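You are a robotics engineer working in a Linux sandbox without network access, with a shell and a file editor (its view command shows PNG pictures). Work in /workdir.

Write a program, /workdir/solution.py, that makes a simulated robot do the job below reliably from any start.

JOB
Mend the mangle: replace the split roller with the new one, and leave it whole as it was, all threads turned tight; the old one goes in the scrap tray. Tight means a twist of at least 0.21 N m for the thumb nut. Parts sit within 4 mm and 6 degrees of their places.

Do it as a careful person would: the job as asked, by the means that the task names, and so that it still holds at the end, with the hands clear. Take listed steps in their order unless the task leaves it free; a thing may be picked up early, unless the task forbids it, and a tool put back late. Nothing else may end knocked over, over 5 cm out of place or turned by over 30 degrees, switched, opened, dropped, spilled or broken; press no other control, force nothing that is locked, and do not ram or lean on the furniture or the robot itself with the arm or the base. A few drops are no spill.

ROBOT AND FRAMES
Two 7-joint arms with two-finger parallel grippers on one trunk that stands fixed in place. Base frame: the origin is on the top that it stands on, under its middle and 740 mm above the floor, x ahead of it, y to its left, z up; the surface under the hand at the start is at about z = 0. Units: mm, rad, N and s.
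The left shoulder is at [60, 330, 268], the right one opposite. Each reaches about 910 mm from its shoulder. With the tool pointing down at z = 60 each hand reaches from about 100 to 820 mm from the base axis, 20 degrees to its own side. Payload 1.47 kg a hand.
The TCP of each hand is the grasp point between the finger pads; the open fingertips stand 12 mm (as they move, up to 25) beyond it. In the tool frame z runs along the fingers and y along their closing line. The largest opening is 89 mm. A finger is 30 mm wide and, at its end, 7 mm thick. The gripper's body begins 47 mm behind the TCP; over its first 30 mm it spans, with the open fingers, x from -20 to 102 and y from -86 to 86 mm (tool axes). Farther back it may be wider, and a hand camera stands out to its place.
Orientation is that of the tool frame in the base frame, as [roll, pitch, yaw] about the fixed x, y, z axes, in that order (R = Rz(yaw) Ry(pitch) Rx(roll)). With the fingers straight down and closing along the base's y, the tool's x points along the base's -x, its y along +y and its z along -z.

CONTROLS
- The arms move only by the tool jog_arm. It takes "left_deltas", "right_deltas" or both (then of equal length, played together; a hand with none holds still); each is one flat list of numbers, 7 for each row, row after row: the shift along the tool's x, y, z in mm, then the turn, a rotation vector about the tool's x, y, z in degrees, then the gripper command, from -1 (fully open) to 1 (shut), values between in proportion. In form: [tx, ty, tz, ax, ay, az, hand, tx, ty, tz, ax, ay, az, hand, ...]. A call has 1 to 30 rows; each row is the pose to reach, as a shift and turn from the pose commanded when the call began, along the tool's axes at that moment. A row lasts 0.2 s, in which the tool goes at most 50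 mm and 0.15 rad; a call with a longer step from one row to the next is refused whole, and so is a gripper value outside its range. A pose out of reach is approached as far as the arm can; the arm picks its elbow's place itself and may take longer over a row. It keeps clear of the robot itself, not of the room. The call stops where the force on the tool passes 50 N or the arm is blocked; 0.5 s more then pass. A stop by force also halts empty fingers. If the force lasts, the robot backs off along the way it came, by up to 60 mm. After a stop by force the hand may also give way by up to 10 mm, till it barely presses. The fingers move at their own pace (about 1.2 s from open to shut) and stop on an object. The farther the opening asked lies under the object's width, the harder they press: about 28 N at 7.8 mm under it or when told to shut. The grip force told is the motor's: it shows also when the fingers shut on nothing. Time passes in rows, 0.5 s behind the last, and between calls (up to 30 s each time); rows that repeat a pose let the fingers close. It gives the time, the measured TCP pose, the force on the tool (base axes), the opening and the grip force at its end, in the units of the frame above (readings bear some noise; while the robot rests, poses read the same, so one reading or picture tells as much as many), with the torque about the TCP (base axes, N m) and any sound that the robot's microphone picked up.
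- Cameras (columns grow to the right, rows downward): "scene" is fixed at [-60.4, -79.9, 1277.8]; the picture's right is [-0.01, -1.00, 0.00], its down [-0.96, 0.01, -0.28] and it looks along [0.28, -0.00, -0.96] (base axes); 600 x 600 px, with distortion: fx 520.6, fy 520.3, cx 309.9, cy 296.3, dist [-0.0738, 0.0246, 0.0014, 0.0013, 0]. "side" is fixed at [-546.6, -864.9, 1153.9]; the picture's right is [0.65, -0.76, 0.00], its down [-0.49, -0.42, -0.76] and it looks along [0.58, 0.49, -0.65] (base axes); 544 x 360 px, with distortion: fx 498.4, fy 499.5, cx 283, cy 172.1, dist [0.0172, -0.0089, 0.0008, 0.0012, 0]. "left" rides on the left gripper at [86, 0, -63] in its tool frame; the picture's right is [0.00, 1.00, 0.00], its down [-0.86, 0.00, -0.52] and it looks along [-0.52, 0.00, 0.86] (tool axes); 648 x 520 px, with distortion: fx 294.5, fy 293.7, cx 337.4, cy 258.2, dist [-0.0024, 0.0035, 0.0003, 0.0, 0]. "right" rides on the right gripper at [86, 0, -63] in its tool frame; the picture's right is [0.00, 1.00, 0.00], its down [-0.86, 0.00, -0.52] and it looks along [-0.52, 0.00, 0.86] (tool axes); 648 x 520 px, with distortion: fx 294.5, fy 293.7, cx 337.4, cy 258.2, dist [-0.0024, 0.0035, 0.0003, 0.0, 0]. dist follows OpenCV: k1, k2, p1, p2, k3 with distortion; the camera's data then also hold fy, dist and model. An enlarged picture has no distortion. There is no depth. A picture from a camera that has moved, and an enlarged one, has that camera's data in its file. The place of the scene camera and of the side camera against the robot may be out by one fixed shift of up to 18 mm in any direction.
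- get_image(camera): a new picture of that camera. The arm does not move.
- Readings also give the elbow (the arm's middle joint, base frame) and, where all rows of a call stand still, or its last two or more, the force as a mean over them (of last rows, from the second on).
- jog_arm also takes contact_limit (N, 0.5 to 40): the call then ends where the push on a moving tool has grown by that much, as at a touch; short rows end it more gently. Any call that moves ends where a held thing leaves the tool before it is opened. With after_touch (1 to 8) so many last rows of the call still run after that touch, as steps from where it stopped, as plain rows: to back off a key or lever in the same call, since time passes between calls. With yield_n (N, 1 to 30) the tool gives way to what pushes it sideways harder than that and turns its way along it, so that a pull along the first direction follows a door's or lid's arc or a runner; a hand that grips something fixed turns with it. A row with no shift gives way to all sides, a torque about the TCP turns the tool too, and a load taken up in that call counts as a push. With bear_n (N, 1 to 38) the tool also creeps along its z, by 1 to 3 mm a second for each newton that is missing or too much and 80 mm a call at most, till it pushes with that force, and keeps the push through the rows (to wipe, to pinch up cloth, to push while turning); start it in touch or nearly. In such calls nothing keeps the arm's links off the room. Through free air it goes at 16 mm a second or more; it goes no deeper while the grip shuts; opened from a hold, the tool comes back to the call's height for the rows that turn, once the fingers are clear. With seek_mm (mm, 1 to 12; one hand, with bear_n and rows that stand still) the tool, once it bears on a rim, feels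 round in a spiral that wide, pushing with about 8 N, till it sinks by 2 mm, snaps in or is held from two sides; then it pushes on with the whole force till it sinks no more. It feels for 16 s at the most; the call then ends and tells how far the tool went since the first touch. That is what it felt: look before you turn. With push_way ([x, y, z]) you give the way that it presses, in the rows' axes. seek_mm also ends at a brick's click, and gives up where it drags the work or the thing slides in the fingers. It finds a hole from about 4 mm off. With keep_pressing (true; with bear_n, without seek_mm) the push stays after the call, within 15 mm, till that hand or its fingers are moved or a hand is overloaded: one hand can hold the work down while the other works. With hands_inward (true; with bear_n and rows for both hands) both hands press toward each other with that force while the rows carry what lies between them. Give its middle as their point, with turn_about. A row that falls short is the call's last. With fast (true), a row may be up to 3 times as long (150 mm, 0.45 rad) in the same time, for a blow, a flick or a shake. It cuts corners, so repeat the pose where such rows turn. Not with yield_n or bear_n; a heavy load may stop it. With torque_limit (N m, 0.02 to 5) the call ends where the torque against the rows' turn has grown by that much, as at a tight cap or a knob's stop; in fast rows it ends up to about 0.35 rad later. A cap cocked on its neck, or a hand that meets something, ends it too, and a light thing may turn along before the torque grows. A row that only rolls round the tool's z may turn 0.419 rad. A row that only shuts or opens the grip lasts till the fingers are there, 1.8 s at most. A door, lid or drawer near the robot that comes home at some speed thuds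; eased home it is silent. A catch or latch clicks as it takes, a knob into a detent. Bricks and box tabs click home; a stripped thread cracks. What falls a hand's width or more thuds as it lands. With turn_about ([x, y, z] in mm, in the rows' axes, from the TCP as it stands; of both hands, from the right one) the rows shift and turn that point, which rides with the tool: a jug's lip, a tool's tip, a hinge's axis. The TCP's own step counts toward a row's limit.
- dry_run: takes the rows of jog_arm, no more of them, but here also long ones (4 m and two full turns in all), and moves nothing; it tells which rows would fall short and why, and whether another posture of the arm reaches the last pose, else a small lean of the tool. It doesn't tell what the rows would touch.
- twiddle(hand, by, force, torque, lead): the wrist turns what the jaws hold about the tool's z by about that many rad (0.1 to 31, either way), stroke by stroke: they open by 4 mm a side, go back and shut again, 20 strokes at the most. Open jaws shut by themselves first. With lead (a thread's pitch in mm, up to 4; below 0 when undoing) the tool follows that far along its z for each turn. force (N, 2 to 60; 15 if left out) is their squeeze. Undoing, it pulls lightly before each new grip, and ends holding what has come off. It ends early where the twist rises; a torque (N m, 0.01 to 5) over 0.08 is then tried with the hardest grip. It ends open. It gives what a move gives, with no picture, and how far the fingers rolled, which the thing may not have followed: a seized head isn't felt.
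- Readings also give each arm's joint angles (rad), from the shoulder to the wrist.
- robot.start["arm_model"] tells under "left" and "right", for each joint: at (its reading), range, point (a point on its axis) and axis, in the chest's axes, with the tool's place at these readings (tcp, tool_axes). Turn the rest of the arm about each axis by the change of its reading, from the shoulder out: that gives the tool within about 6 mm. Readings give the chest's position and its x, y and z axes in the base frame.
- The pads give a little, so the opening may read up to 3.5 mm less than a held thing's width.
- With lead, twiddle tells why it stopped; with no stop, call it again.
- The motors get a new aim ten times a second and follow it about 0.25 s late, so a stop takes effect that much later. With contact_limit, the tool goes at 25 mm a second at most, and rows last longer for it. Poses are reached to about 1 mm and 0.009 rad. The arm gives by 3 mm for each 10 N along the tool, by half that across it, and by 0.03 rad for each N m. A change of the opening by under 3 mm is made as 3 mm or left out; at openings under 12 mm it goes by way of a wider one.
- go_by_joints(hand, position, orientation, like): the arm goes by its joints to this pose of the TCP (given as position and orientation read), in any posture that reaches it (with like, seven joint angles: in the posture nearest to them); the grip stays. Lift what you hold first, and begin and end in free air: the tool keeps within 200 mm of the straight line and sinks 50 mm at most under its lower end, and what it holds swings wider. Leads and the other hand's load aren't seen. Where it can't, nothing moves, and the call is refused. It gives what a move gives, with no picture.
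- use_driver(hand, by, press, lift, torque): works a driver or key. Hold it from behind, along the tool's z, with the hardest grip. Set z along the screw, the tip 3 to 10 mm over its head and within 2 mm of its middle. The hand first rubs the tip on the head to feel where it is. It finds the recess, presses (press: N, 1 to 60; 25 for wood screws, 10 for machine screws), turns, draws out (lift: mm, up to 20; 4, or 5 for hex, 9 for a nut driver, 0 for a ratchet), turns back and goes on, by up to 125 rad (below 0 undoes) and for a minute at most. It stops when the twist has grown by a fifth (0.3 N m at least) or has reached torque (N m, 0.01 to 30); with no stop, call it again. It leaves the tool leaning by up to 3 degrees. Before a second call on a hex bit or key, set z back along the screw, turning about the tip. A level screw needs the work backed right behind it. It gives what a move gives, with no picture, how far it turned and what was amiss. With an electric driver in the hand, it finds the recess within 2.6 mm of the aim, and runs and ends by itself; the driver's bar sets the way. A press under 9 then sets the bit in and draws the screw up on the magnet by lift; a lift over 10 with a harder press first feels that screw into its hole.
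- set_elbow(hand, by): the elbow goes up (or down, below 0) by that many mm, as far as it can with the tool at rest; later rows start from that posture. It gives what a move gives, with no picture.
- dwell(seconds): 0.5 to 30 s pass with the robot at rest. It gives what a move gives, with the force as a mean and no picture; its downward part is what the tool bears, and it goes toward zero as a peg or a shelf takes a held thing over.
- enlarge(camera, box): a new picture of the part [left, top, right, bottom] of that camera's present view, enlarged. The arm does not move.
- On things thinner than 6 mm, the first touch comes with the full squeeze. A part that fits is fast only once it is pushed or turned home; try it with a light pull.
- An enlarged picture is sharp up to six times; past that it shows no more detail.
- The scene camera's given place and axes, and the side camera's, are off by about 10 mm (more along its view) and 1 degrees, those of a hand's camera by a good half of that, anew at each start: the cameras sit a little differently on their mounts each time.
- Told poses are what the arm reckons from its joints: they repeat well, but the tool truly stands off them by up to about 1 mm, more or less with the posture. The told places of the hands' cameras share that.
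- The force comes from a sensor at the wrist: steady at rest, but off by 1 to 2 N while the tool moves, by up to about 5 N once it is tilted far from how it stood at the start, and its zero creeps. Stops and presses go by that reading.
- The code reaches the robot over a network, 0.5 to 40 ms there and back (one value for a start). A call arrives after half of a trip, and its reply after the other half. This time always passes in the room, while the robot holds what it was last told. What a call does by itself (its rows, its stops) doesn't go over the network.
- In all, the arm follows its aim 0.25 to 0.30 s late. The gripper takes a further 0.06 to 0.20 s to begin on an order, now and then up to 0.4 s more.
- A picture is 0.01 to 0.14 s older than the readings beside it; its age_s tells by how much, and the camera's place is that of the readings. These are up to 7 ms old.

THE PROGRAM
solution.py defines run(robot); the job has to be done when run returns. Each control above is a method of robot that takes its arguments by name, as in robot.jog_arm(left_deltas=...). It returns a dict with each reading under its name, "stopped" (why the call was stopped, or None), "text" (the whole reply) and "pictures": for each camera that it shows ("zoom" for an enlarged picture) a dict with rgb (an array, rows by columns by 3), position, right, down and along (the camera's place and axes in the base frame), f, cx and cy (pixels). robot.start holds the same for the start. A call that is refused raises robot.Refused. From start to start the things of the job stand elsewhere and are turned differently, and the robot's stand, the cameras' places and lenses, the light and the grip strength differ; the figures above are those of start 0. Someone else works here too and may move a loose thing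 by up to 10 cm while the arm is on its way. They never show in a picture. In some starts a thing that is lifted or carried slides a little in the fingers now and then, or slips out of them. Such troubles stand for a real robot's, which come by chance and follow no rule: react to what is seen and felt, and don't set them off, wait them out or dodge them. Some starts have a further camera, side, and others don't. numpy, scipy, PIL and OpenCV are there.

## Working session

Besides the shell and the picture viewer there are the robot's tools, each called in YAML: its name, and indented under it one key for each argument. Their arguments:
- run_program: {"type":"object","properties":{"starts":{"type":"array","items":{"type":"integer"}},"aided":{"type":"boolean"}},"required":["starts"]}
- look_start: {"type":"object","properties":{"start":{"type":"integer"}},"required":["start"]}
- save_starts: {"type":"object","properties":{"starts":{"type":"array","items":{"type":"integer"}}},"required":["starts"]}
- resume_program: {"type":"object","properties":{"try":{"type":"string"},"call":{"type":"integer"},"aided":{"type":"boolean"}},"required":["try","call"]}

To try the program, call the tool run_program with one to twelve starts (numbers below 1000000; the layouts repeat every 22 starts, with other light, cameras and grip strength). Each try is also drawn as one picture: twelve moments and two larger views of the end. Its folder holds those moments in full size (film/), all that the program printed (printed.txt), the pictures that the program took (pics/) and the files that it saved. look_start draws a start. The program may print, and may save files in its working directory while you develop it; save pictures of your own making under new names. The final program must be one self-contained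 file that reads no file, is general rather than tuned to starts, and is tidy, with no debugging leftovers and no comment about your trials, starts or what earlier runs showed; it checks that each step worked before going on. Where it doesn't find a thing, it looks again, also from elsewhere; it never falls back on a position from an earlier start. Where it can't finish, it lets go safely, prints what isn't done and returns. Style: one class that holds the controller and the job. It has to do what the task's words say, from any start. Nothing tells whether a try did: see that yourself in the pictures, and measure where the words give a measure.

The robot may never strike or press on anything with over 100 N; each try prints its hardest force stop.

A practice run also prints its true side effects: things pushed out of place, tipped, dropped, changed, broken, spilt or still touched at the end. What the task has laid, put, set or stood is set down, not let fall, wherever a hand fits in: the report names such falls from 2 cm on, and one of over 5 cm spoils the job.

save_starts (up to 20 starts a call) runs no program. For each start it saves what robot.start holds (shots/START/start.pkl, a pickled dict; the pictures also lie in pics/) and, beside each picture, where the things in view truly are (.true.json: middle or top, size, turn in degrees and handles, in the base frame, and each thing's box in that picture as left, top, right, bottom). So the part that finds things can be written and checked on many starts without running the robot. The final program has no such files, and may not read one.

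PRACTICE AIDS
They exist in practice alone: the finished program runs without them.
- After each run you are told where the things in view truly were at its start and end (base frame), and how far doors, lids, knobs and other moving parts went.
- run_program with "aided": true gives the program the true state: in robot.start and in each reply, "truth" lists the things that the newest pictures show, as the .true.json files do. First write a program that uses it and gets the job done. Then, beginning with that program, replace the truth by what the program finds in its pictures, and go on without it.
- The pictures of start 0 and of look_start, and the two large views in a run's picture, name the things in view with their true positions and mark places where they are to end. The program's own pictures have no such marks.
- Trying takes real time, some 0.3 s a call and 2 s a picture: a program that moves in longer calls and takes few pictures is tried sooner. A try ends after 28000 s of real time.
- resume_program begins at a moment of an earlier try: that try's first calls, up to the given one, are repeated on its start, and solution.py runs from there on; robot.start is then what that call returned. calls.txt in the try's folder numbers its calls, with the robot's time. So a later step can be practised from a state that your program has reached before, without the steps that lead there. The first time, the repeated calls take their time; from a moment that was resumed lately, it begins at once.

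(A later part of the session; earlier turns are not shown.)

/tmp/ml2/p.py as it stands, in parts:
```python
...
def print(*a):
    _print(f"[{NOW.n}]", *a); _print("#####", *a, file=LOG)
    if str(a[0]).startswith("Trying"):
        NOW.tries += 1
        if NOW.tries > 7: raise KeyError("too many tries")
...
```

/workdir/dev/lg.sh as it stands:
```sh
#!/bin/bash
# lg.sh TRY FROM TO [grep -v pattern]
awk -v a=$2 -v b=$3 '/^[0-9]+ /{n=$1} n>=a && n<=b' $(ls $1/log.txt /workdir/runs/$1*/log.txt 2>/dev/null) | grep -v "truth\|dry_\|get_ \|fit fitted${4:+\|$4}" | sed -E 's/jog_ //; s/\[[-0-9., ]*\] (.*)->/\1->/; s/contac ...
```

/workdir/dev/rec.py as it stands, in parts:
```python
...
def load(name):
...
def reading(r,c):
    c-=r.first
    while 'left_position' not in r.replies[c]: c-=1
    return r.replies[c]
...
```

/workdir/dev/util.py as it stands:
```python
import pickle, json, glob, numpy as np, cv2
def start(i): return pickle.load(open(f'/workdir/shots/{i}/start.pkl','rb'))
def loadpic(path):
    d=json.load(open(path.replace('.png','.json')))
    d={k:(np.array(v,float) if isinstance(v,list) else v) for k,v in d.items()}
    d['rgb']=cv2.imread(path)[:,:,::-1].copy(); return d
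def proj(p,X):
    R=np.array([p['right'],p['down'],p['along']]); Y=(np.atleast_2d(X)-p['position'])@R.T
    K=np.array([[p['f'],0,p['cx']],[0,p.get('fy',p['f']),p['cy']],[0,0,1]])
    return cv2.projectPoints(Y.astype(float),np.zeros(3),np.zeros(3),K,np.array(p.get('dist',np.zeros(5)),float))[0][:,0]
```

View /workdir/runs/017_start2/film.png

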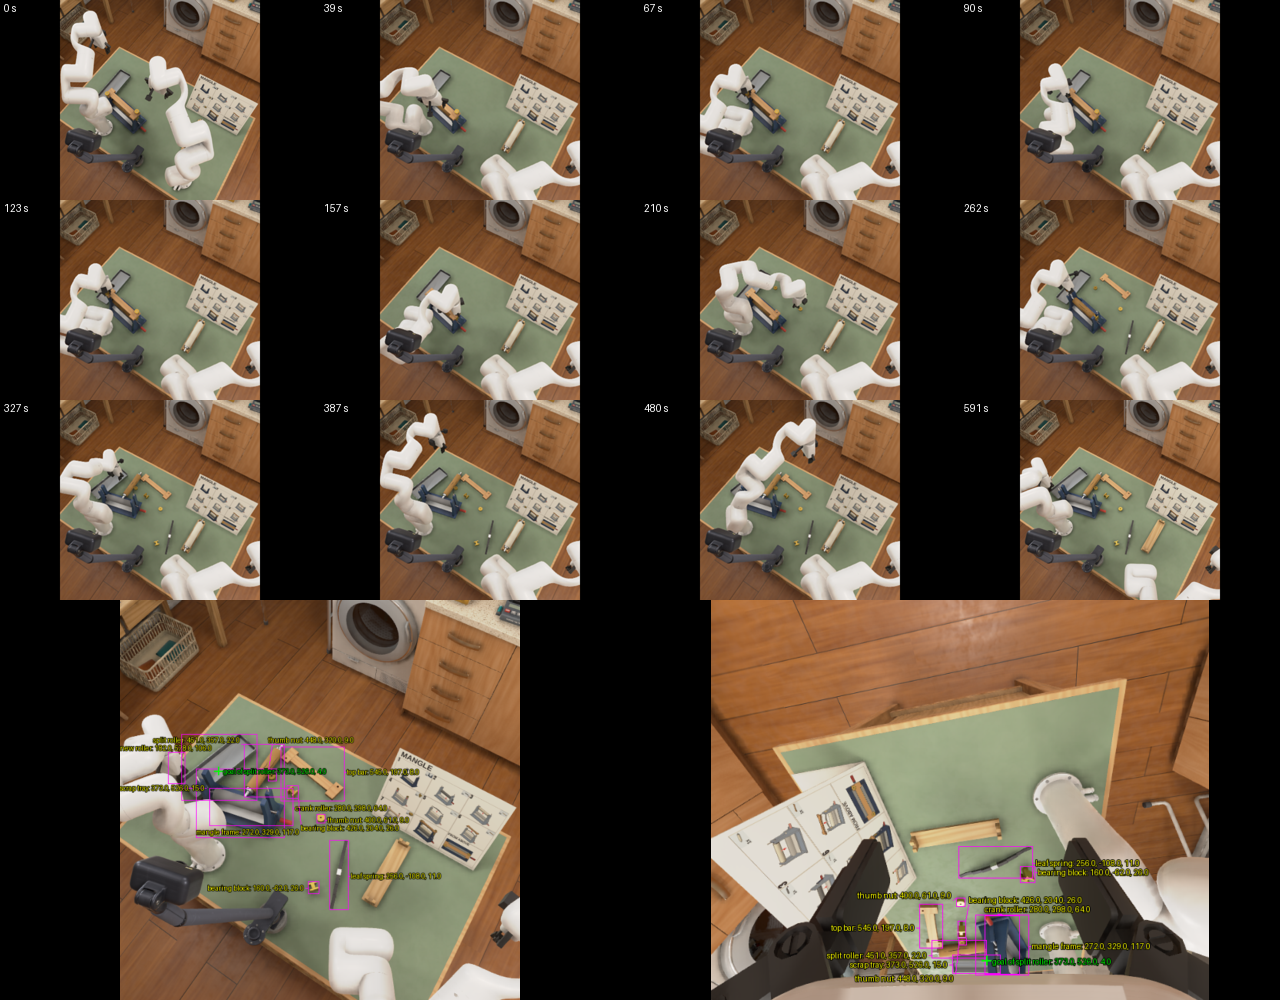

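```bash
cd /workdir; python3 - <<'E'
import sys; sys.path.insert(0,'dev')
from rec import *
for name,cs in (('017_start7',(12,)),('017_start6',(405,410,415)),('017_start2',(297,))):
    r=load(name)
    for c in cs:
        x=r.replies[c]; h='left' if 'left_deltas' in x['kw'] else 'right'
        print(name,c,[l for l in x['text'].split('\n') if not l.startswith(('left','right','chest','t:'))],x[h+'_position'],x[h+'_joint angles'],x[h+'_elbow'], 'before',reading(r,c-1)[h+'_joint angles'], reading(r,c-1)[h+'_position'],np.array(x['kw'][h+'_deltas'][-7:]))
print(r.replies[0]['arm_model']['left']['range'])
E
W=190 dev/lg.sh 017_start6 104 122 "go_round\|mangle"; echo;  W=190 dev/lg.sh 017_start6 158 200 "go_round\|mangle"
```

```text
017_start7 12 [] [131.9, -130.9, 400.1] [0.241, -0.026, 1.154, 1.559, 0.026, 1.593, -0.855] [62.1, 280.1, 561.0] before [0.445, 0.262, 1.009, 1.438, -0.222, 1.562, 0.387] [205.1, -167.6, 369.5] [-120.8    69.03   -0.27   -0.      0.01  119.93   -1.  ]
017_start6 405 [] [74.0, 151.4, 152.9] [2.159, -1.36, -0.634, 3.004, -0.621, 1.471, -2.522] [239.9, 544.1, 370.9] before [2.103, -1.307, -0.792, 3.082, -0.778, 1.349, -2.56] [79.9, 148.6, 111.6] [  80.94  -65.35 -228.53   -0.01   -0.03  -24.84    0.39]
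017_start6 410 [] [74.5, 150.9, 153.8] [2.164, -1.358, -0.635, 2.998, -0.625, 1.473, -2.52] [241.0, 542.9, 371.0] before [2.105, -1.311, -0.792, 3.082, -0.782, 1.351, -2.555] [80.1, 148.0, 111.5] [  81.39  -65.33 -228.84    0.      0.    -24.79    0.39]
017_start6 415 [] [73.8, 151.2, 154.2] [2.171, -1.353, -0.634, 2.995, -0.62, 1.475, -2.508] [241.9, 540.8, 372.9] before [2.108, -1.309, -0.798, 3.082, -0.785, 1.351, -2.553] [80.1, 148.1, 111.1] [  81.36  -65.33 -228.97    0.01    0.    -24.79    0.39]
017_start2 297 ['stops so far: 1, the hardest at 76 N'] [213.1, 592.2, 54.2] [-0.834, -0.087, -0.164, 2.693, -0.162, 0.702, 2.613] [70.9, 355.0, 564.1] before [-0.838, -0.215, -0.152, 2.697, -0.204, 0.827, 2.663] [206.0, 588.2, 86.8] [-14.22  -0.26  45.89   0.03   0.06   0.03   1.  ]
[[-3.05433, 3.05433], [-2.02458, 2.05949], [-3.05433, 3.05433], [-0.05236, 3.15905], [-3.05433, 3.05433], [-1.65806, 3.10669], [-3.05433, 3.05433]]
104 t259 L take>move 2r -> [509.4,-36.0,236.0] (0.2 0.1 109.5) F[0.3,0.1,0.8] T[-0.03,0.04,0.02] w41.5 
105 t262 L take>move 10r {'cl': 5} -> [508.4,-36.0,189.0] (0.3 0.0 109.5) F[0.2,0.2,0.6] T[-0.03,0.02,0.02] w41.2 
106 t263 L take>grip 1r -> [508.6,-35.9,189.2] (0.2 0.0 109.5) F[0.54,0.27,0.58] T[-0.03,-0.01,0.02] w29.1 
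107 t266 L rise>move 15r {'cl': 9.3} -> [508.5,-35.4,262.7] (0.3 0.0 109.5) F[0.2,0.3,-1.1] T[-0.05,0.02,0.02] w29.1 
108 t267 L rise>move 2r -> [508.8,-35.7,309.9] (0.3 0.0 109.5) F[0.0,0.0,-0.8] T[-0.01,0.0,0.02] w29.1 
109 t270 L carry>go 12r -> [567.4,324.2,115.1] (0.3 0.0 109.5) F[0.1,0.0,0.2] T[0.01,0.0,0.02] w0.0 STOP 12 (left hand): the held thing left the tool; the commanded pose is now the measured 
##### Trying again: the first bearing block has slipped out of the fingers.
110 t272 L back_off>grip 1r -> [567.5,323.9,115.3] (0.3 0.0 109.5) F[0.09,-0.11,0.32] T[0.01,0.02,0.02] w41.2 
112 t273 L bring>back_off 3r -> [567.9,324.5,189.7] (0.2 0.0 109.5) F[-0.3,0.2,0.0] T[-0.03,-0.03,0.02] w41.2 
113 t275 L approach>go 4r -> [567.2,324.5,136.0] (0.1 0.0 109.5) F[0.2,0.0,0.8] T[-0.01,0.03,0.02] w41.2 
 find first bearing block True 150 [114] (592.1 304.9 14.6 | -20.4 90.0 0.0) was (567.2 324.1 0.0 | 0.0 0.0 19.5) shares [0.78,0.7,0.69]
115 t281 cpu2.7 L approach>go 16r -> [616.7,313.9,113.3] (0.1 -24.9 20.2) F[0.1,0.5,0.4] T[-0.09,0.03,-0.01] w41.2 
 find first bearing block True 150 [116] (591.8 305.2 14.6 | -20.3 90.0 0.0) was (592.1 304.9 14.6 | -20.4 90.0 0.0) shares [0.81,0.79,0.78]
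118 t283 L take>move 2r -> [616.8,314.3,78.7] (0.1 -24.9 20.3) F[-0.1,-0.1,1.0] T[0.0,0.04,0.03] w41.2 
119 t286 L take>move 10r {'cl': 5} -> [616.6,314.6,33.0] (0.2 -24.9 20.3) F[0.2,0.0,0.4] T[-0.02,0.05,0.02] w41.2 
 find first bearing block True 150 [120] (591.4 305.1 14.6 | -20.4 90.0 0.0) was (591.8 305.2 14.6 | -20.3 90.0 0.0) shares [0.63,0.62,0.61]
121 t289 cpu1.3 L take>grip 1r -> [616.4,314.6,32.9] (0.1 -24.9 20.3) F[0.19,-0.09,0.58] T[-0.03,0.03,0.02] w30.1 
122 t290 L rise>move 4r -> [615.8,314.6,91.8] (0.1 -24.8 20.3) F[0.0,0.0,-0.9] T[-0.02,0.01,0.01] w30.1 

158 t359 cpu2.4 L approach>go 26r -> [838.0,-17.8,119.1] (-0.2 -46.9 -19.3) F[0.2,0.0,0.6] T[0.0,0.07,0.02] w56.4 
 find new roller True 150 [159] (851.4 -21.0 29.4 | -0.0 -0.2 159.6) was (852.2 -20.1 24.9 | 0.0 -1.0 160.6) shares [0.94,0.58]
161 t360 L take>move 2r -> [836.8,-16.9,90.8] (-0.5 -47.9 -20.1) F[0.1,-0.1,0.4] T[0.01,0.05,0.03] w56.4 
162 t363 L take>move 10r {'cl': 5} -> [837.6,-15.8,43.4] (-0.4 -47.9 -20.1) F[0.1,0.0,0.7] T[0.02,0.07,0.01] w56.4 
 find new roller True 150 [163] (850.7 -20.6 29.8 | -0.0 -0.1 159.8) was (851.4 -21.0 29.4 | -0.0 -0.2 159.6) shares [0.9,0.59,0.56]
164 t365 L take>grip 1r -> [837.4,-16.1,43.8] (0.3 -48.0 -20.6) F[-0.07,-0.05,0.9] T[0.02,0.06,0.03] w43.7 
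165 t366 L rise>move 4r -> [837.1,-16.6,102.3] (0.3 -47.8 -20.6) F[0.1,-0.3,-5.0] T[0.06,0.12,0.04] w43.7 
166 t369 L carry>go 8r -> [707.4,-21.8,95.6] (-0.1 -48.0 -70.5) F[-0.1,-0.2,-4.6] T[0.17,0.05,0.03] w43.7 
 fit measure_load ROLLER [167] (712.1 -35.2 81.3 | 0.1 -0.1 109.5) moved [ 0.95 -0.04 -0.65] [ 0. -0.07 0.14] share 0.97 n 93
 fit measure_load ROLLER [167] (712.0 -34.9 81.6 | 0.0 -0.0 109.5) moved [ 1.27 -0.04 -0.42] [-0.04 -0.05 0.14] share 0.96 n 93
168 t370 L set_down>move 3r -> [707.3,-23.0,48.5] (0.3 -48.2 -70.7) F[0.2,0.1,-4.4] T[0.17,0.07,0.01] w43.7 
169 t373 L set_down>lower 11r {'cl': 3} -> [706.9,-22.5,35.6] (0.2 -48.1 -70.7) F[-0.3,-0.1,-1.9] T[0.28,0.07,-0.03] w43.7 STOP 10
170 t374 L let_go>grip 1r -> [707.0,-22.6,35.7] (0.2 -48.2 -70.7) F[-0.22,-0.17,0.02] T[0.09,-0.01,0.05] w56.4 
171 t375 L let_go>move 3r -> [706.3,-22.6,114.9] (0.1 -48.0 -70.6) F[0.1,-0.5,0.4] T[0.1,0.02,0.03] w56.4 
 find new roller True 150 [175] (712.1 -35.7 22.1 | -0.0 0.6 109.4) was (712.0 -36.0 22.0 | 0.0 0.0 109.6) shares [0.81,0.44]
177 t388 L take>move 3r -> [705.5,-36.7,83.7] (8.0 -12.7 -72.3) F[0.0,-0.1,0.3] T[0.02,0.01,0.02] w56.4 
178 t391 L take>move 10r {'cl': 5} -> [711.4,-34.1,36.2] (8.1 -12.7 -72.3) F[0.4,0.0,0.6] T[0.0,0.06,0.02] w56.4 
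 find new roller True 150 [179] (711.8 -35.1 21.9 | -0.0 0.2 109.4) was (712.1 -35.7 22.1 | -0.0 0.6 109.4) shares [0.97,0.62,0.07]
180 t393 L take>grip 1r -> [710.3,-34.9,36.7] (7.8 -12.7 -72.3) F[-0.54,-1.23,0.88] T[0.04,0.1,0.0] w43.7 
181 t395 L rise>move 3r -> [710.6,-34.2,96.6] (7.8 -12.6 -72.3) F[0.1,-0.1,-4.8] T[0.02,0.04,0.01] w43.7 
182 t397 L carry>go 14r -> [569.7,-114.2,220.7] (4.7 -12.1 -111.7) F[0.3,-0.1,0.6] T[0.03,0.04,0.0] w0.0 STOP 6 (left hand): the held thing left the tool; the commanded pose is now the measu
##### Trying again: the new roller has slipped out of the fingers.
183 t399 L back_off>grip 1r -> [569.0,-113.8,220.3] (4.7 -12.1 -111.6) F[0.31,-0.12,0.71] T[0.01,0.03,0.01] w56.1 
185 t400 L bring>back_off 3r -> [563.6,-111.5,294.5] (4.7 -12.1 -111.6) F[0.3,-0.4,0.4] T[0.07,0.02,0.01] w56.1 
186 t410 cpu3.6 L approach>go 27r -> [562.9,-134.5,113.4] (-0.1 0.0 69.4) F[0.2,-0.1,0.5] T[0.01,0.01,0.03] w56.1 
 find new roller True 150 [187] (618.5 -91.5 23.2 | -0.0 0.3 83.2) was (569.7 -117.4 22.0 | 0.0 0.0 69.3) shares [0.99,0.82,0.48]
188 t412 L approach>go 4r -> [618.5,-91.1,114.5] (0.0 0.2 83.3) F[-0.1,-0.2,0.3] T[0.03,-0.02,0.02] w56.1 
 find new roller True 150 [189] (618.0 -91.9 22.2 | -0.0 -0.4 83.3) was (618.5 -91.5 23.2 | -0.0 0.3 83.2) shares [0.92,0.78,0.63]
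191 t413 L take>move 2r -> [617.6,-92.3,82.2] (-0.0 -0.4 83.2) F[-0.1,-0.1,0.1] T[0.01,-0.01,0.02] w56.1 
192 t416 L take>move 10r {'cl': 5} -> [617.9,-91.8,34.2] (-0.0 -0.4 83.2) F[0.4,0.1,0.2] T[-0.02,0.05,0.03] w56.1 
 find new roller True 150 [193] (617.9 -93.0 22.1 | -0.0 -0.1 83.2) was (618.0 -91.9 22.2 | -0.0 -0.4 83.3) shares [0.92,0.84,0.76]
194 t418 L take>grip 1r -> [618.2,-91.9,34.6] (-0.0 -0.3 83.3) F[0.62,-0.03,0.32] T[-0.01,0.07,0.01] w43.7 
195 t419 L rise>move 4r -> [617.8,-91.8,94.0] (-0.0 -0.4 83.3) F[0.2,0.3,-5.2] T[-0.05,0.01,0.02] w43.7 
196 t422 L carry>go 13r -> [453.7,-134.7,288.1] (-0.0 -0.1 19.7) F[0.5,0.0,-5.3] T[-0.01,0.06,0.01] w43.7 
 fit measure_load ROLLER [197] (452.6 -135.0 275.5 | -0.0 0.1 19.7) moved [-1.18 0.14 -0.57] [0. 0.2 0.03] share 0.91 n 110
 fit measure_load ROLLER [197] (452.6 -135.0 275.5 | -0.0 0.1 19.7) moved [-1.18 0.14 -0.6 ] [-0. 0.22 0.03] share 0.91 n 110
198 t424 L feel_in>move 2r -> [397.3,-76.3,288.8] (0.0 -0.1 19.8) F[0.3,-0.1,-5.2] T[0.0,0.02,0.02] w43.7 
199 t426 L feel_in>move 5r -> [397.4,-76.5,223.7] (0.4 -0.4 19.2) F[0.2,-0.3,-5.1] T[0.04,0.02,0.02] w43.7 
200 t427 L feel_in>lower 30r {'cl': 4} -> [396.9,-76.8,221.1] (0.3 -0.4 19.3) F[0.2,-0.1,-5.0] T[0.02,0.03,0.01] w43.7 STOP 4 
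```

```bash
cd /workdir; W=170 dev/lg.sh 017_start6 200 262 "go_round\|mangle\|rise>" | sed -E 's/ T\[[^]]*\]//'; grep -A1 "^245 \|^237 " runs/017_start6/log.txt | grep -i truth | cut -c1-500
```

```text
200 t427 L feel_in>lower 30r {'cl': 4} -> [396.9,-76.8,221.1] (0.3 -0.4 19.3) F[0.2,-0.1,-5.0] w43.7 STOP 4 
201 t430 L feel_in>lower 30r {'cl': 8} -> [397.0,-76.2,196.1] (0.1 -0.2 19.5) F[0.1,-0.1,-5.2] w43.7 STOP 11
202 t432 L feel_in>lower 22r {'cl': 8} -> [396.9,-76.4,192.4] (0.1 -0.3 19.6) F[-0.3,0.5,-4.6] w43.7 STOP 6 
203 t433 L feel_in>lower 21r {'cl': 8} -> [396.9,-76.4,192.4] (0.1 -0.3 19.6) F[-0.3,0.3,-4.8] w43.7 STOP 3 
206 t440 L carry>go 4r -> [455.6,-134.4,289.2] (0.1 -0.3 19.6) F[0.51,-0.04,-4.89] w43.7 
 fit measure_load ROLLER [207] (454.5 -134.6 276.7 | 0.1 -0.4 19.6) moved [0. 0.03 0.04] [-0. -0.34 -0.04] share 0.91 n 110
 fit measure_load ROLLER [207] (454.5 -134.6 276.6 | 0.1 -0.5 19.6) moved [-0.01 0.03 0. ] [ 0. -0.41 -0.04] share 0.92 n 110
208 t441 L feel_in>move 2r -> [397.3,-76.2,288.4] (0.1 0.1 19.5) F[0.5,0.1,-5.1] w43.7 
209 t443 L feel_in>move 5r -> [397.2,-75.9,223.2] (0.1 0.1 19.5) F[0.5,-0.1,-4.7] w43.7 
210 t446 L feel_in>lower 30r {'cl': 4} -> [396.9,-76.1,199.4] (0.1 0.1 19.5) F[0.3,-0.1,-5.0] w43.7 STOP 11
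211 t451 L feel_in>lower 23r {'cl': 8} -> [396.9,-75.9,141.6] (0.1 0.2 19.5) F[0.5,-0.1,-4.6] w43.7 STOP 23
212 t452 L let_go>grip 1r -> [397.0,-76.2,141.7] (0.1 0.1 19.5) F[0.29,-0.04,-0.86] w56.1 
213 t454 L let_go>move 3r -> [396.6,-76.2,221.0] (0.1 0.1 19.6) F[-0.1,0.0,0.2] w56.1 
 fit sits ROLLER [214] (396.3 -76.0 128.3 | 0.0 -0.1 19.6) moved [ 0.57 -0.46 0.22] [-0. 0.07 -0.08] share 0.72 n 170
 fit sits ROLLER [214] (396.4 -76.0 128.3 | -0.1 -0.1 19.5) moved [ 0.58 -0.47 0.24] [-0.07 0.11 -0.08] share 0.72 n 170
##### Done: put in the new roller.
215 t457 L approach>go 14r -> [328.0,323.5,136.4] (-0.0 -0.1 -10.1) F[0.2,0.0,0.4] w41.2 
 find second bearing block True 150 [216] (329.1 323.4 -0.0 | 0.0 -0.0 -101.0) was (328.0 324.0 0.0 | 0.0 0.0 -100.4) shares [0.79,0.77,0.67]
218 t460 L take>move 2r -> [328.3,323.6,101.8] (0.0 -0.1 -10.8) F[0.5,0.0,0.3] w41.2 
219 t462 L take>move 10r {'cl': 5} -> [329.1,323.1,56.5] (0.0 -0.1 -10.8) F[0.5,-0.3,0.5] w41.2 
 find second bearing block True 150 [220] (328.7 323.0 -0.0 | 0.0 0.0 -99.7) was (329.1 323.4 -0.0 | 0.0 -0.0 -101.0) shares [0.79,0.53,0.5]
221 t465 cpu1.2 L take>grip 1r -> [329.1,323.2,56.8] (0.0 -0.1 -10.8) F[0.24,-0.4,0.59] w29.1 
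223 t470 L carry>go 17r -> [281.4,-116.5,309.1] (0.2 -0.1 -70.6) F[0.6,0.0,-0.9] w29.1 
 fit measure_load BLOCK [224] (281.4 -115.8 252.1 | 0.1 0.1 -160.7) moved [-0.03 -0.76 -1. ] [-0.02 -0.1 -0.09] share 0.77 n 121
 fit measure_load BLOCK [224] (281.1 -115.2 251.1 | 0.9 0.1 -160.7) moved [ 0.06 -1.4 -1.98] [ 0.76 -0.15 -0.1 ] share 0.81 n 121
225 t472 L feel_in>move 1r -> [282.5,-117.2,310.3] (0.2 -0.1 -70.6) F[0.5,-0.1,-1.1] w29.1 
226 t473 L feel_in>move 4r -> [282.8,-116.7,261.4] (0.2 0.0 -70.6) F[0.5,-0.3,-0.6] w29.1 
227 t479 L feel_in>lower 27r {'cl': 4} -> [283.0,-116.5,191.1] (0.2 -0.1 -70.6) F[0.2,0.2,0.6] w29.1 STOP 27
228 t480 L let_go>grip 1r -> [283.0,-116.5,191.1] (0.2 -0.1 -70.6) F[0.27,0.05,0.47] w40.9 
229 t481 L let_go>move 3r -> [282.9,-116.5,270.3] (0.2 -0.1 -70.6) F[0.6,-0.3,-0.1] w40.9 
 fit sits BLOCK [230] (282.8 -115.6 133.1 | -0.1 0.1 -160.0) moved [ 0.13 -0.21 -0.06] [-0. 0.01 0.48] share 0.90 n 126
 fit sits BLOCK [230] (282.8 -115.5 132.6 | 0.1 0.2 -159.9) moved [ 0.09 -0.36 -0.49] [0.16 0.11 0.56] share 0.90 n 125
##### Done: put back the second bearing block.
231 t487 cpu1.8 L approach>go 19r -> [574.9,373.5,110.4] (-0.0 -44.9 -100.1) F[0.3,-0.3,0.5] w40.9 
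 find first bearing block True 150 [232] (569.1 325.1 14.6 | -80.0 90.0 0.0) was (568.0 324.0 14.6 | -79.7 90.0 0.0) shares [0.83,0.81,0.29]
234 t489 L take>move 2r -> [577.2,374.2,75.1] (-0.1 -44.8 -100.0) F[0.5,-0.3,0.9] w40.9 
235 t491 L take>move 10r {'cl': 5} -> [577.2,374.4,28.9] (-0.1 -44.8 -100.0) F[0.1,-0.3,0.8] w40.9 
 find first bearing block True 150 [236] (568.9 325.5 14.6 | -80.0 90.0 0.0) was (569.1 325.1 14.6 | -80.0 90.0 0.0) shares [0.72,0.71,0.7]
237 t495 cpu1.2 L take>grip 1r -> [577.2,374.3,29.2] (-0.1 -44.9 -100.0) F[0.09,-0.37,1.31] w30.1 
239 t500 L carry>go 13r -> [325.5,309.1,109.1] (-0.2 44.9 -100.6) F[0.2,-0.4,-0.9] w30.1 
 fit measure_load BLOCK [240] (328.0 323.8 60.1 | 0.1 0.0 79.5) moved [0.88 0.05 0.14] [-0.01 -0.1 -0. ] share 0.83 n 109
 fit measure_load BLOCK [240] (328.0 323.8 59.7 | 0.1 1.8 79.5) moved [ 0.91 0.06 -0.2 ] [-0.04 1.67 0. ] share 0.95 n 110
241 t501 L set_down>move 3r -> [324.5,308.1,60.5] (-0.2 46.6 -100.4) F[0.4,-0.4,-1.1] w30.1 
242 t503 L set_down>lower 12r {'cl': 3} -> [325.8,308.0,49.6] (-0.1 46.6 -100.4) F[0.4,-0.5,0.3] w30.1 STOP 10
243 t505 L let_go>grip 1r -> [325.8,308.0,49.6] (-0.1 46.6 -100.3) F[0.38,-0.41,0.13] w40.3 
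244 t506 L let_go>move 3r -> [324.7,307.7,129.5] (-0.0 46.4 -100.4) F[0.4,-0.2,0.2] w40.3 
245 t511 L approach>go 20r -> [327.6,323.8,135.9] (-0.1 0.0 169.7) F[0.6,-0.1,0.7] w40.3 
 find first bearing block True 150 [246] (329.1 323.2 -0.0 | 0.0 0.0 79.1) was (328.0 324.0 0.0 | 0.0 0.0 79.6) shares [0.83,0.82,0.62]
248 t512 L take>move 2r -> [328.6,322.8,101.9] (-0.1 -0.1 169.2) F[0.2,0.0,0.7] w40.3 
249 t514 L take>move 10r {'cl': 5} -> [329.5,323.3,55.9] (-0.2 0.0 169.2) F[0.5,-0.3,0.6] w40.3 
 find first bearing block True 150 [250] (329.2 323.7 -0.0 | -0.0 0.0 80.8) was (329.1 323.2 -0.0 | 0.0 0.0 79.1) shares [0.71,0.54,0.47]
251 t517 cpu1.4 L take>grip 1r -> [329.6,323.3,56.2] (-0.1 0.1 169.2) F[0.62,-0.22,0.71] w29.1 
253 t525 L carry>go 30r -> [497.8,69.4,377.2] (-0.0 0.0 42.0) F[0.3,0.0,-0.9] w29.1 
254 t528 L carry>go 10r -> [509.6,-35.2,310.0] (-0.0 -0.1 109.5) F[0.8,-0.2,-0.5] w29.1 
 fit measure_load BLOCK [255] (509.6 -35.2 253.3 | 0.2 -0.1 19.5) moved [ 0.01 -0.09 -0.74] [ 0.1 -0.05 -0.02] share 0.84 n 122
 fit measure_load BLOCK [255] (509.8 -35.4 252.6 | 1.1 -0.1 19.4) moved [ 0.05 -0.38 -1.41] [ 0.95 -0.11 -0.04] share 0.88 n 121
256 t529 L feel_in>move 1r -> [509.6,-35.1,310.1] (0.1 0.6 109.5) F[0.4,-0.1,-0.5] w29.1 
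257 t530 L feel_in>move 4r -> [508.7,-35.0,261.1] (0.1 0.6 109.4) F[0.5,-0.2,-0.4] w29.1 
258 t533 L feel_in>lower 27r {'cl': 4} -> [509.6,-35.6,232.9] (0.1 0.2 109.5) F[1.0,-2.3,-0.3] w29.1 STOP 13
259 t537 L feel_in>lower 19r {'cl': 8} -> [509.6,-35.6,198.0] (0.0 0.3 109.6) F[0.3,-1.3,1.2] w29.1 STOP 16
260 t539 L feel_in>lower 8r {'cl': 8} -> [509.6,-35.6,197.9] (-0.1 0.5 109.6) F[0.1,-0.7,1.4] w29.1 STOP 6 
```

```bash
cd /workdir; W=170 dev/lg.sh 017_start6 353 406 "mangle\|rise>" | sed -E 's/ T\[[^]]*\]//; s/F\[[^]]*\]//'
```

```text
353 t707 L approach>go 15r -> [432.0,272.3,110.9] (-0.1 0.1 19.5)  w26.7 
 find leaf spring True 150 [354] (377.0 251.6 -0.0 | -0.0 -0.0 19.7) was (376.0 252.0 0.0 | 0.0 0.0 19.7) shares [0.85,0.45]
356 t708 L take>move 3r -> [376.8,251.8,68.5] (-0.0 0.1 19.6)  w26.7 
357 t710 L take>move 8r {'cl': 5} -> [377.0,251.6,31.3] (-0.0 0.1 19.5)  w26.7 
 find leaf spring True 150 [358] (376.5 251.4 -0.0 | 0.0 -0.0 19.8) was (377.0 251.6 -0.0 | -0.0 -0.0 19.7) shares [0.87,0.4]
359 t712 L take>grip 1r -> [377.0,251.7,31.4] (-0.0 0.0 19.6)  w14.9 
361 t715 L carry>go 10r -> [412.7,121.0,249.2] (0.1 0.0 19.6)  w0.0 STOP 6 (left hand): the held thing left the tool; the commanded pose 
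##### Trying again: the leaf spring has slipped out of the fingers.
362 t717 L back_off>grip 1r -> [412.8,120.9,249.3] (-0.0 0.0 19.6)  w26.7 
364 t718 L bring>back_off 3r -> [412.3,120.5,323.7] (-0.0 0.0 19.6)  w26.7 
365 t720 L look_at>go 6r -> [569.1,121.1,339.4] (-0.1 -0.1 -0.1)  w26.7 
 find leaf spring False 260 [366] was (412.7 121.0 0.0 | 0.0 0.0 19.6) shares [0.54,0.46,0.45]
367 t724 L look_at>go 17r -> [334.1,-14.0,341.0] (0.0 0.1 -120.1)  w26.7 
 find leaf spring False 260 [366,368] was (412.7 121.0 0.0 | 0.0 0.0 19.6) shares [0.55,0.54,0.48]
369 t731 L look_at>go 30r -> [335.1,256.5,339.4] (0.1 -0.1 120.0)  w26.7 
370 t732 L look_at>go 1r -> [334.6,255.3,340.6] (0.1 -0.1 119.8)  w26.7 
 find leaf spring False 260 [366,368,371] was (412.7 121.0 0.0 | 0.0 0.0 19.6) shares [0.54,0.49,0.42]
372 t739 L look_at>go 30r -> [278.5,-57.6,430.0] (0.1 0.2 -113.1)  w26.7 
373 t741 L look_at>go 6r -> [238.7,-104.9,430.4] (0.0 0.0 -149.9)  w26.7 
 find leaf spring False None [368,371,374] was (412.7 121.0 0.0 | 0.0 0.0 19.6) shares [0.5,0.42,0.35]
375 t748 cpu0.6 L look_at>go 30r -> [330.0,-170.5,430.0] (-0.1 0.2 90.1)  w26.7 
376 t749 L look_at>go 1r -> [330.0,-170.6,429.6] (-0.1 0.1 90.0)  w26.7 
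 find leaf spring False None [371,374,377] was (412.7 121.0 0.0 | 0.0 0.0 19.6) shares [0.48,0.43,0.35]
378 t756 cpu0.6 L look_at>go 30r -> [148.6,275.5,430.5] (0.2 -0.1 -150.2)  w26.7 
379 t756 L look_at>go 1r -> [148.9,275.3,430.6] (0.1 -0.2 -150.0)  w26.7 
 find leaf spring False None [374,377,380] was (412.7 121.0 0.0 | 0.0 0.0 19.6) shares [0.48,0.38,0.35]
381 t761 cpu0.6 L look_at>go 17r -> [149.6,209.7,430.4] (-0.0 -0.1 90.0)  w26.7 
 find leaf spring True None [377,380,382] (197.4 60.6 -0.0 | 0.0 0.0 95.1) was (412.7 121.0 0.0 | 0.0 0.0 19.6) shares [0.56,0.52,0.38]
383 t763 cpu0.7 L go>go_round 2r -> [192.2,153.5,429.2] (0.1 -0.3 90.0)  w26.7 
384 t769 L go_b go>go_round -> [192.0,120.6,370.3] (-0.2 -0.1 95.3)  w26.7 
385 t771 L go>go_round 7r -> [191.3,120.0,110.5] (0.2 0.1 95.2)  w26.7 
 find leaf spring False 150 [386] was (197.4 60.6 -0.0 | 0.0 0.0 95.1) shares [0.47,0.46,0.37]
387 t774 L look_at>go 8r -> [197.4,215.9,339.5] (0.2 0.1 89.7)  w26.7 
 find leaf spring True 260 [388] (200.1 64.3 -0.0 | 0.0 0.0 96.4) was (197.4 60.6 -0.0 | 0.0 0.0 95.1) shares [0.68,0.61,0.56]
389 t776 L approach>go 8r -> [193.1,124.2,111.8] (0.1 -0.2 96.2)  w26.7 
 find leaf spring False 150 [390] was (200.1 64.3 -0.0 | 0.0 0.0 96.4) shares [0.37,0.36,0.32]
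391 t779 L look_at>go 8r -> [200.3,219.8,339.5] (-0.0 0.2 89.8)  w26.7 
 find leaf spring True 260 [392] (165.9 69.6 0.0 | 0.0 0.0 95.3) was (200.1 64.3 -0.0 | 0.0 0.0 96.4) shares [0.73,0.59,0.57]
393 t781 L look_at>go 3r -> [166.6,226.4,340.0] (-0.1 0.2 89.7)  w26.7 
 find leaf spring False 260 [394] was (165.9 69.6 0.0 | 0.0 0.0 95.3) shares [0.56,0.46,0.39]
395 t785 L look_at>go 17r -> [301.4,-8.0,339.9] (-0.2 0.1 -30.2)  w26.7 
 find leaf spring True 260 [394,396] (154.1 68.0 0.0 | 0.0 0.0 97.5) was (165.9 69.6 0.0 | 0.0 0.0 95.3) shares [0.62,0.55,0.47]
##### Trying again: no hand gets to the leaf spring.
397 t787 cpu0.5 L look_at>go 3r -> [288.7,-10.2,340.1] (-0.2 0.1 -30.1)  w26.7 
 find leaf spring True 260 [398] (90.4 25.9 0.0 | 0.0 -0.0 95.1) was (154.1 68.0 0.0 | 0.0 0.0 97.5) shares [0.66,0.59,0.51]
399 t788 L look_at>go 4r -> [225.1,-51.8,340.2] (-0.2 0.1 -30.1)  w26.7 
 find leaf spring True 260 [400] (85.6 88.1 -0.0 | 0.0 -0.0 95.2) was (90.4 25.9 0.0 | 0.0 -0.0 95.1) shares [0.72,0.65,0.44]
401 t790 L go>go_round 1r -> [224.8,-52.5,370.3] (-0.2 0.0 -30.2)  w26.7 
402 t794 L go_b go>go_round -> [84.5,111.1,369.4] (0.1 0.0 95.2)  w26.7 
403 t796 L go>go_round 8r -> [79.9,148.6,111.6] (0.1 -0.1 95.2)  w26.7 
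 find leaf spring False 150 [404] was (85.6 88.1 -0.0 | 0.0 -0.0 95.2) shares [0.41,0.37,0.24]
405 t798 L look_at>go 10r -> [74.0,151.4,152.9] (0.0 0.1 96.4)  w26.7 
##### Trying again: the left arm fell short of its way.
406 t798 L back_off>grip 1r -> [74.1,151.4,152.9] (0.0 0.1 96.5)  w26.7 
```

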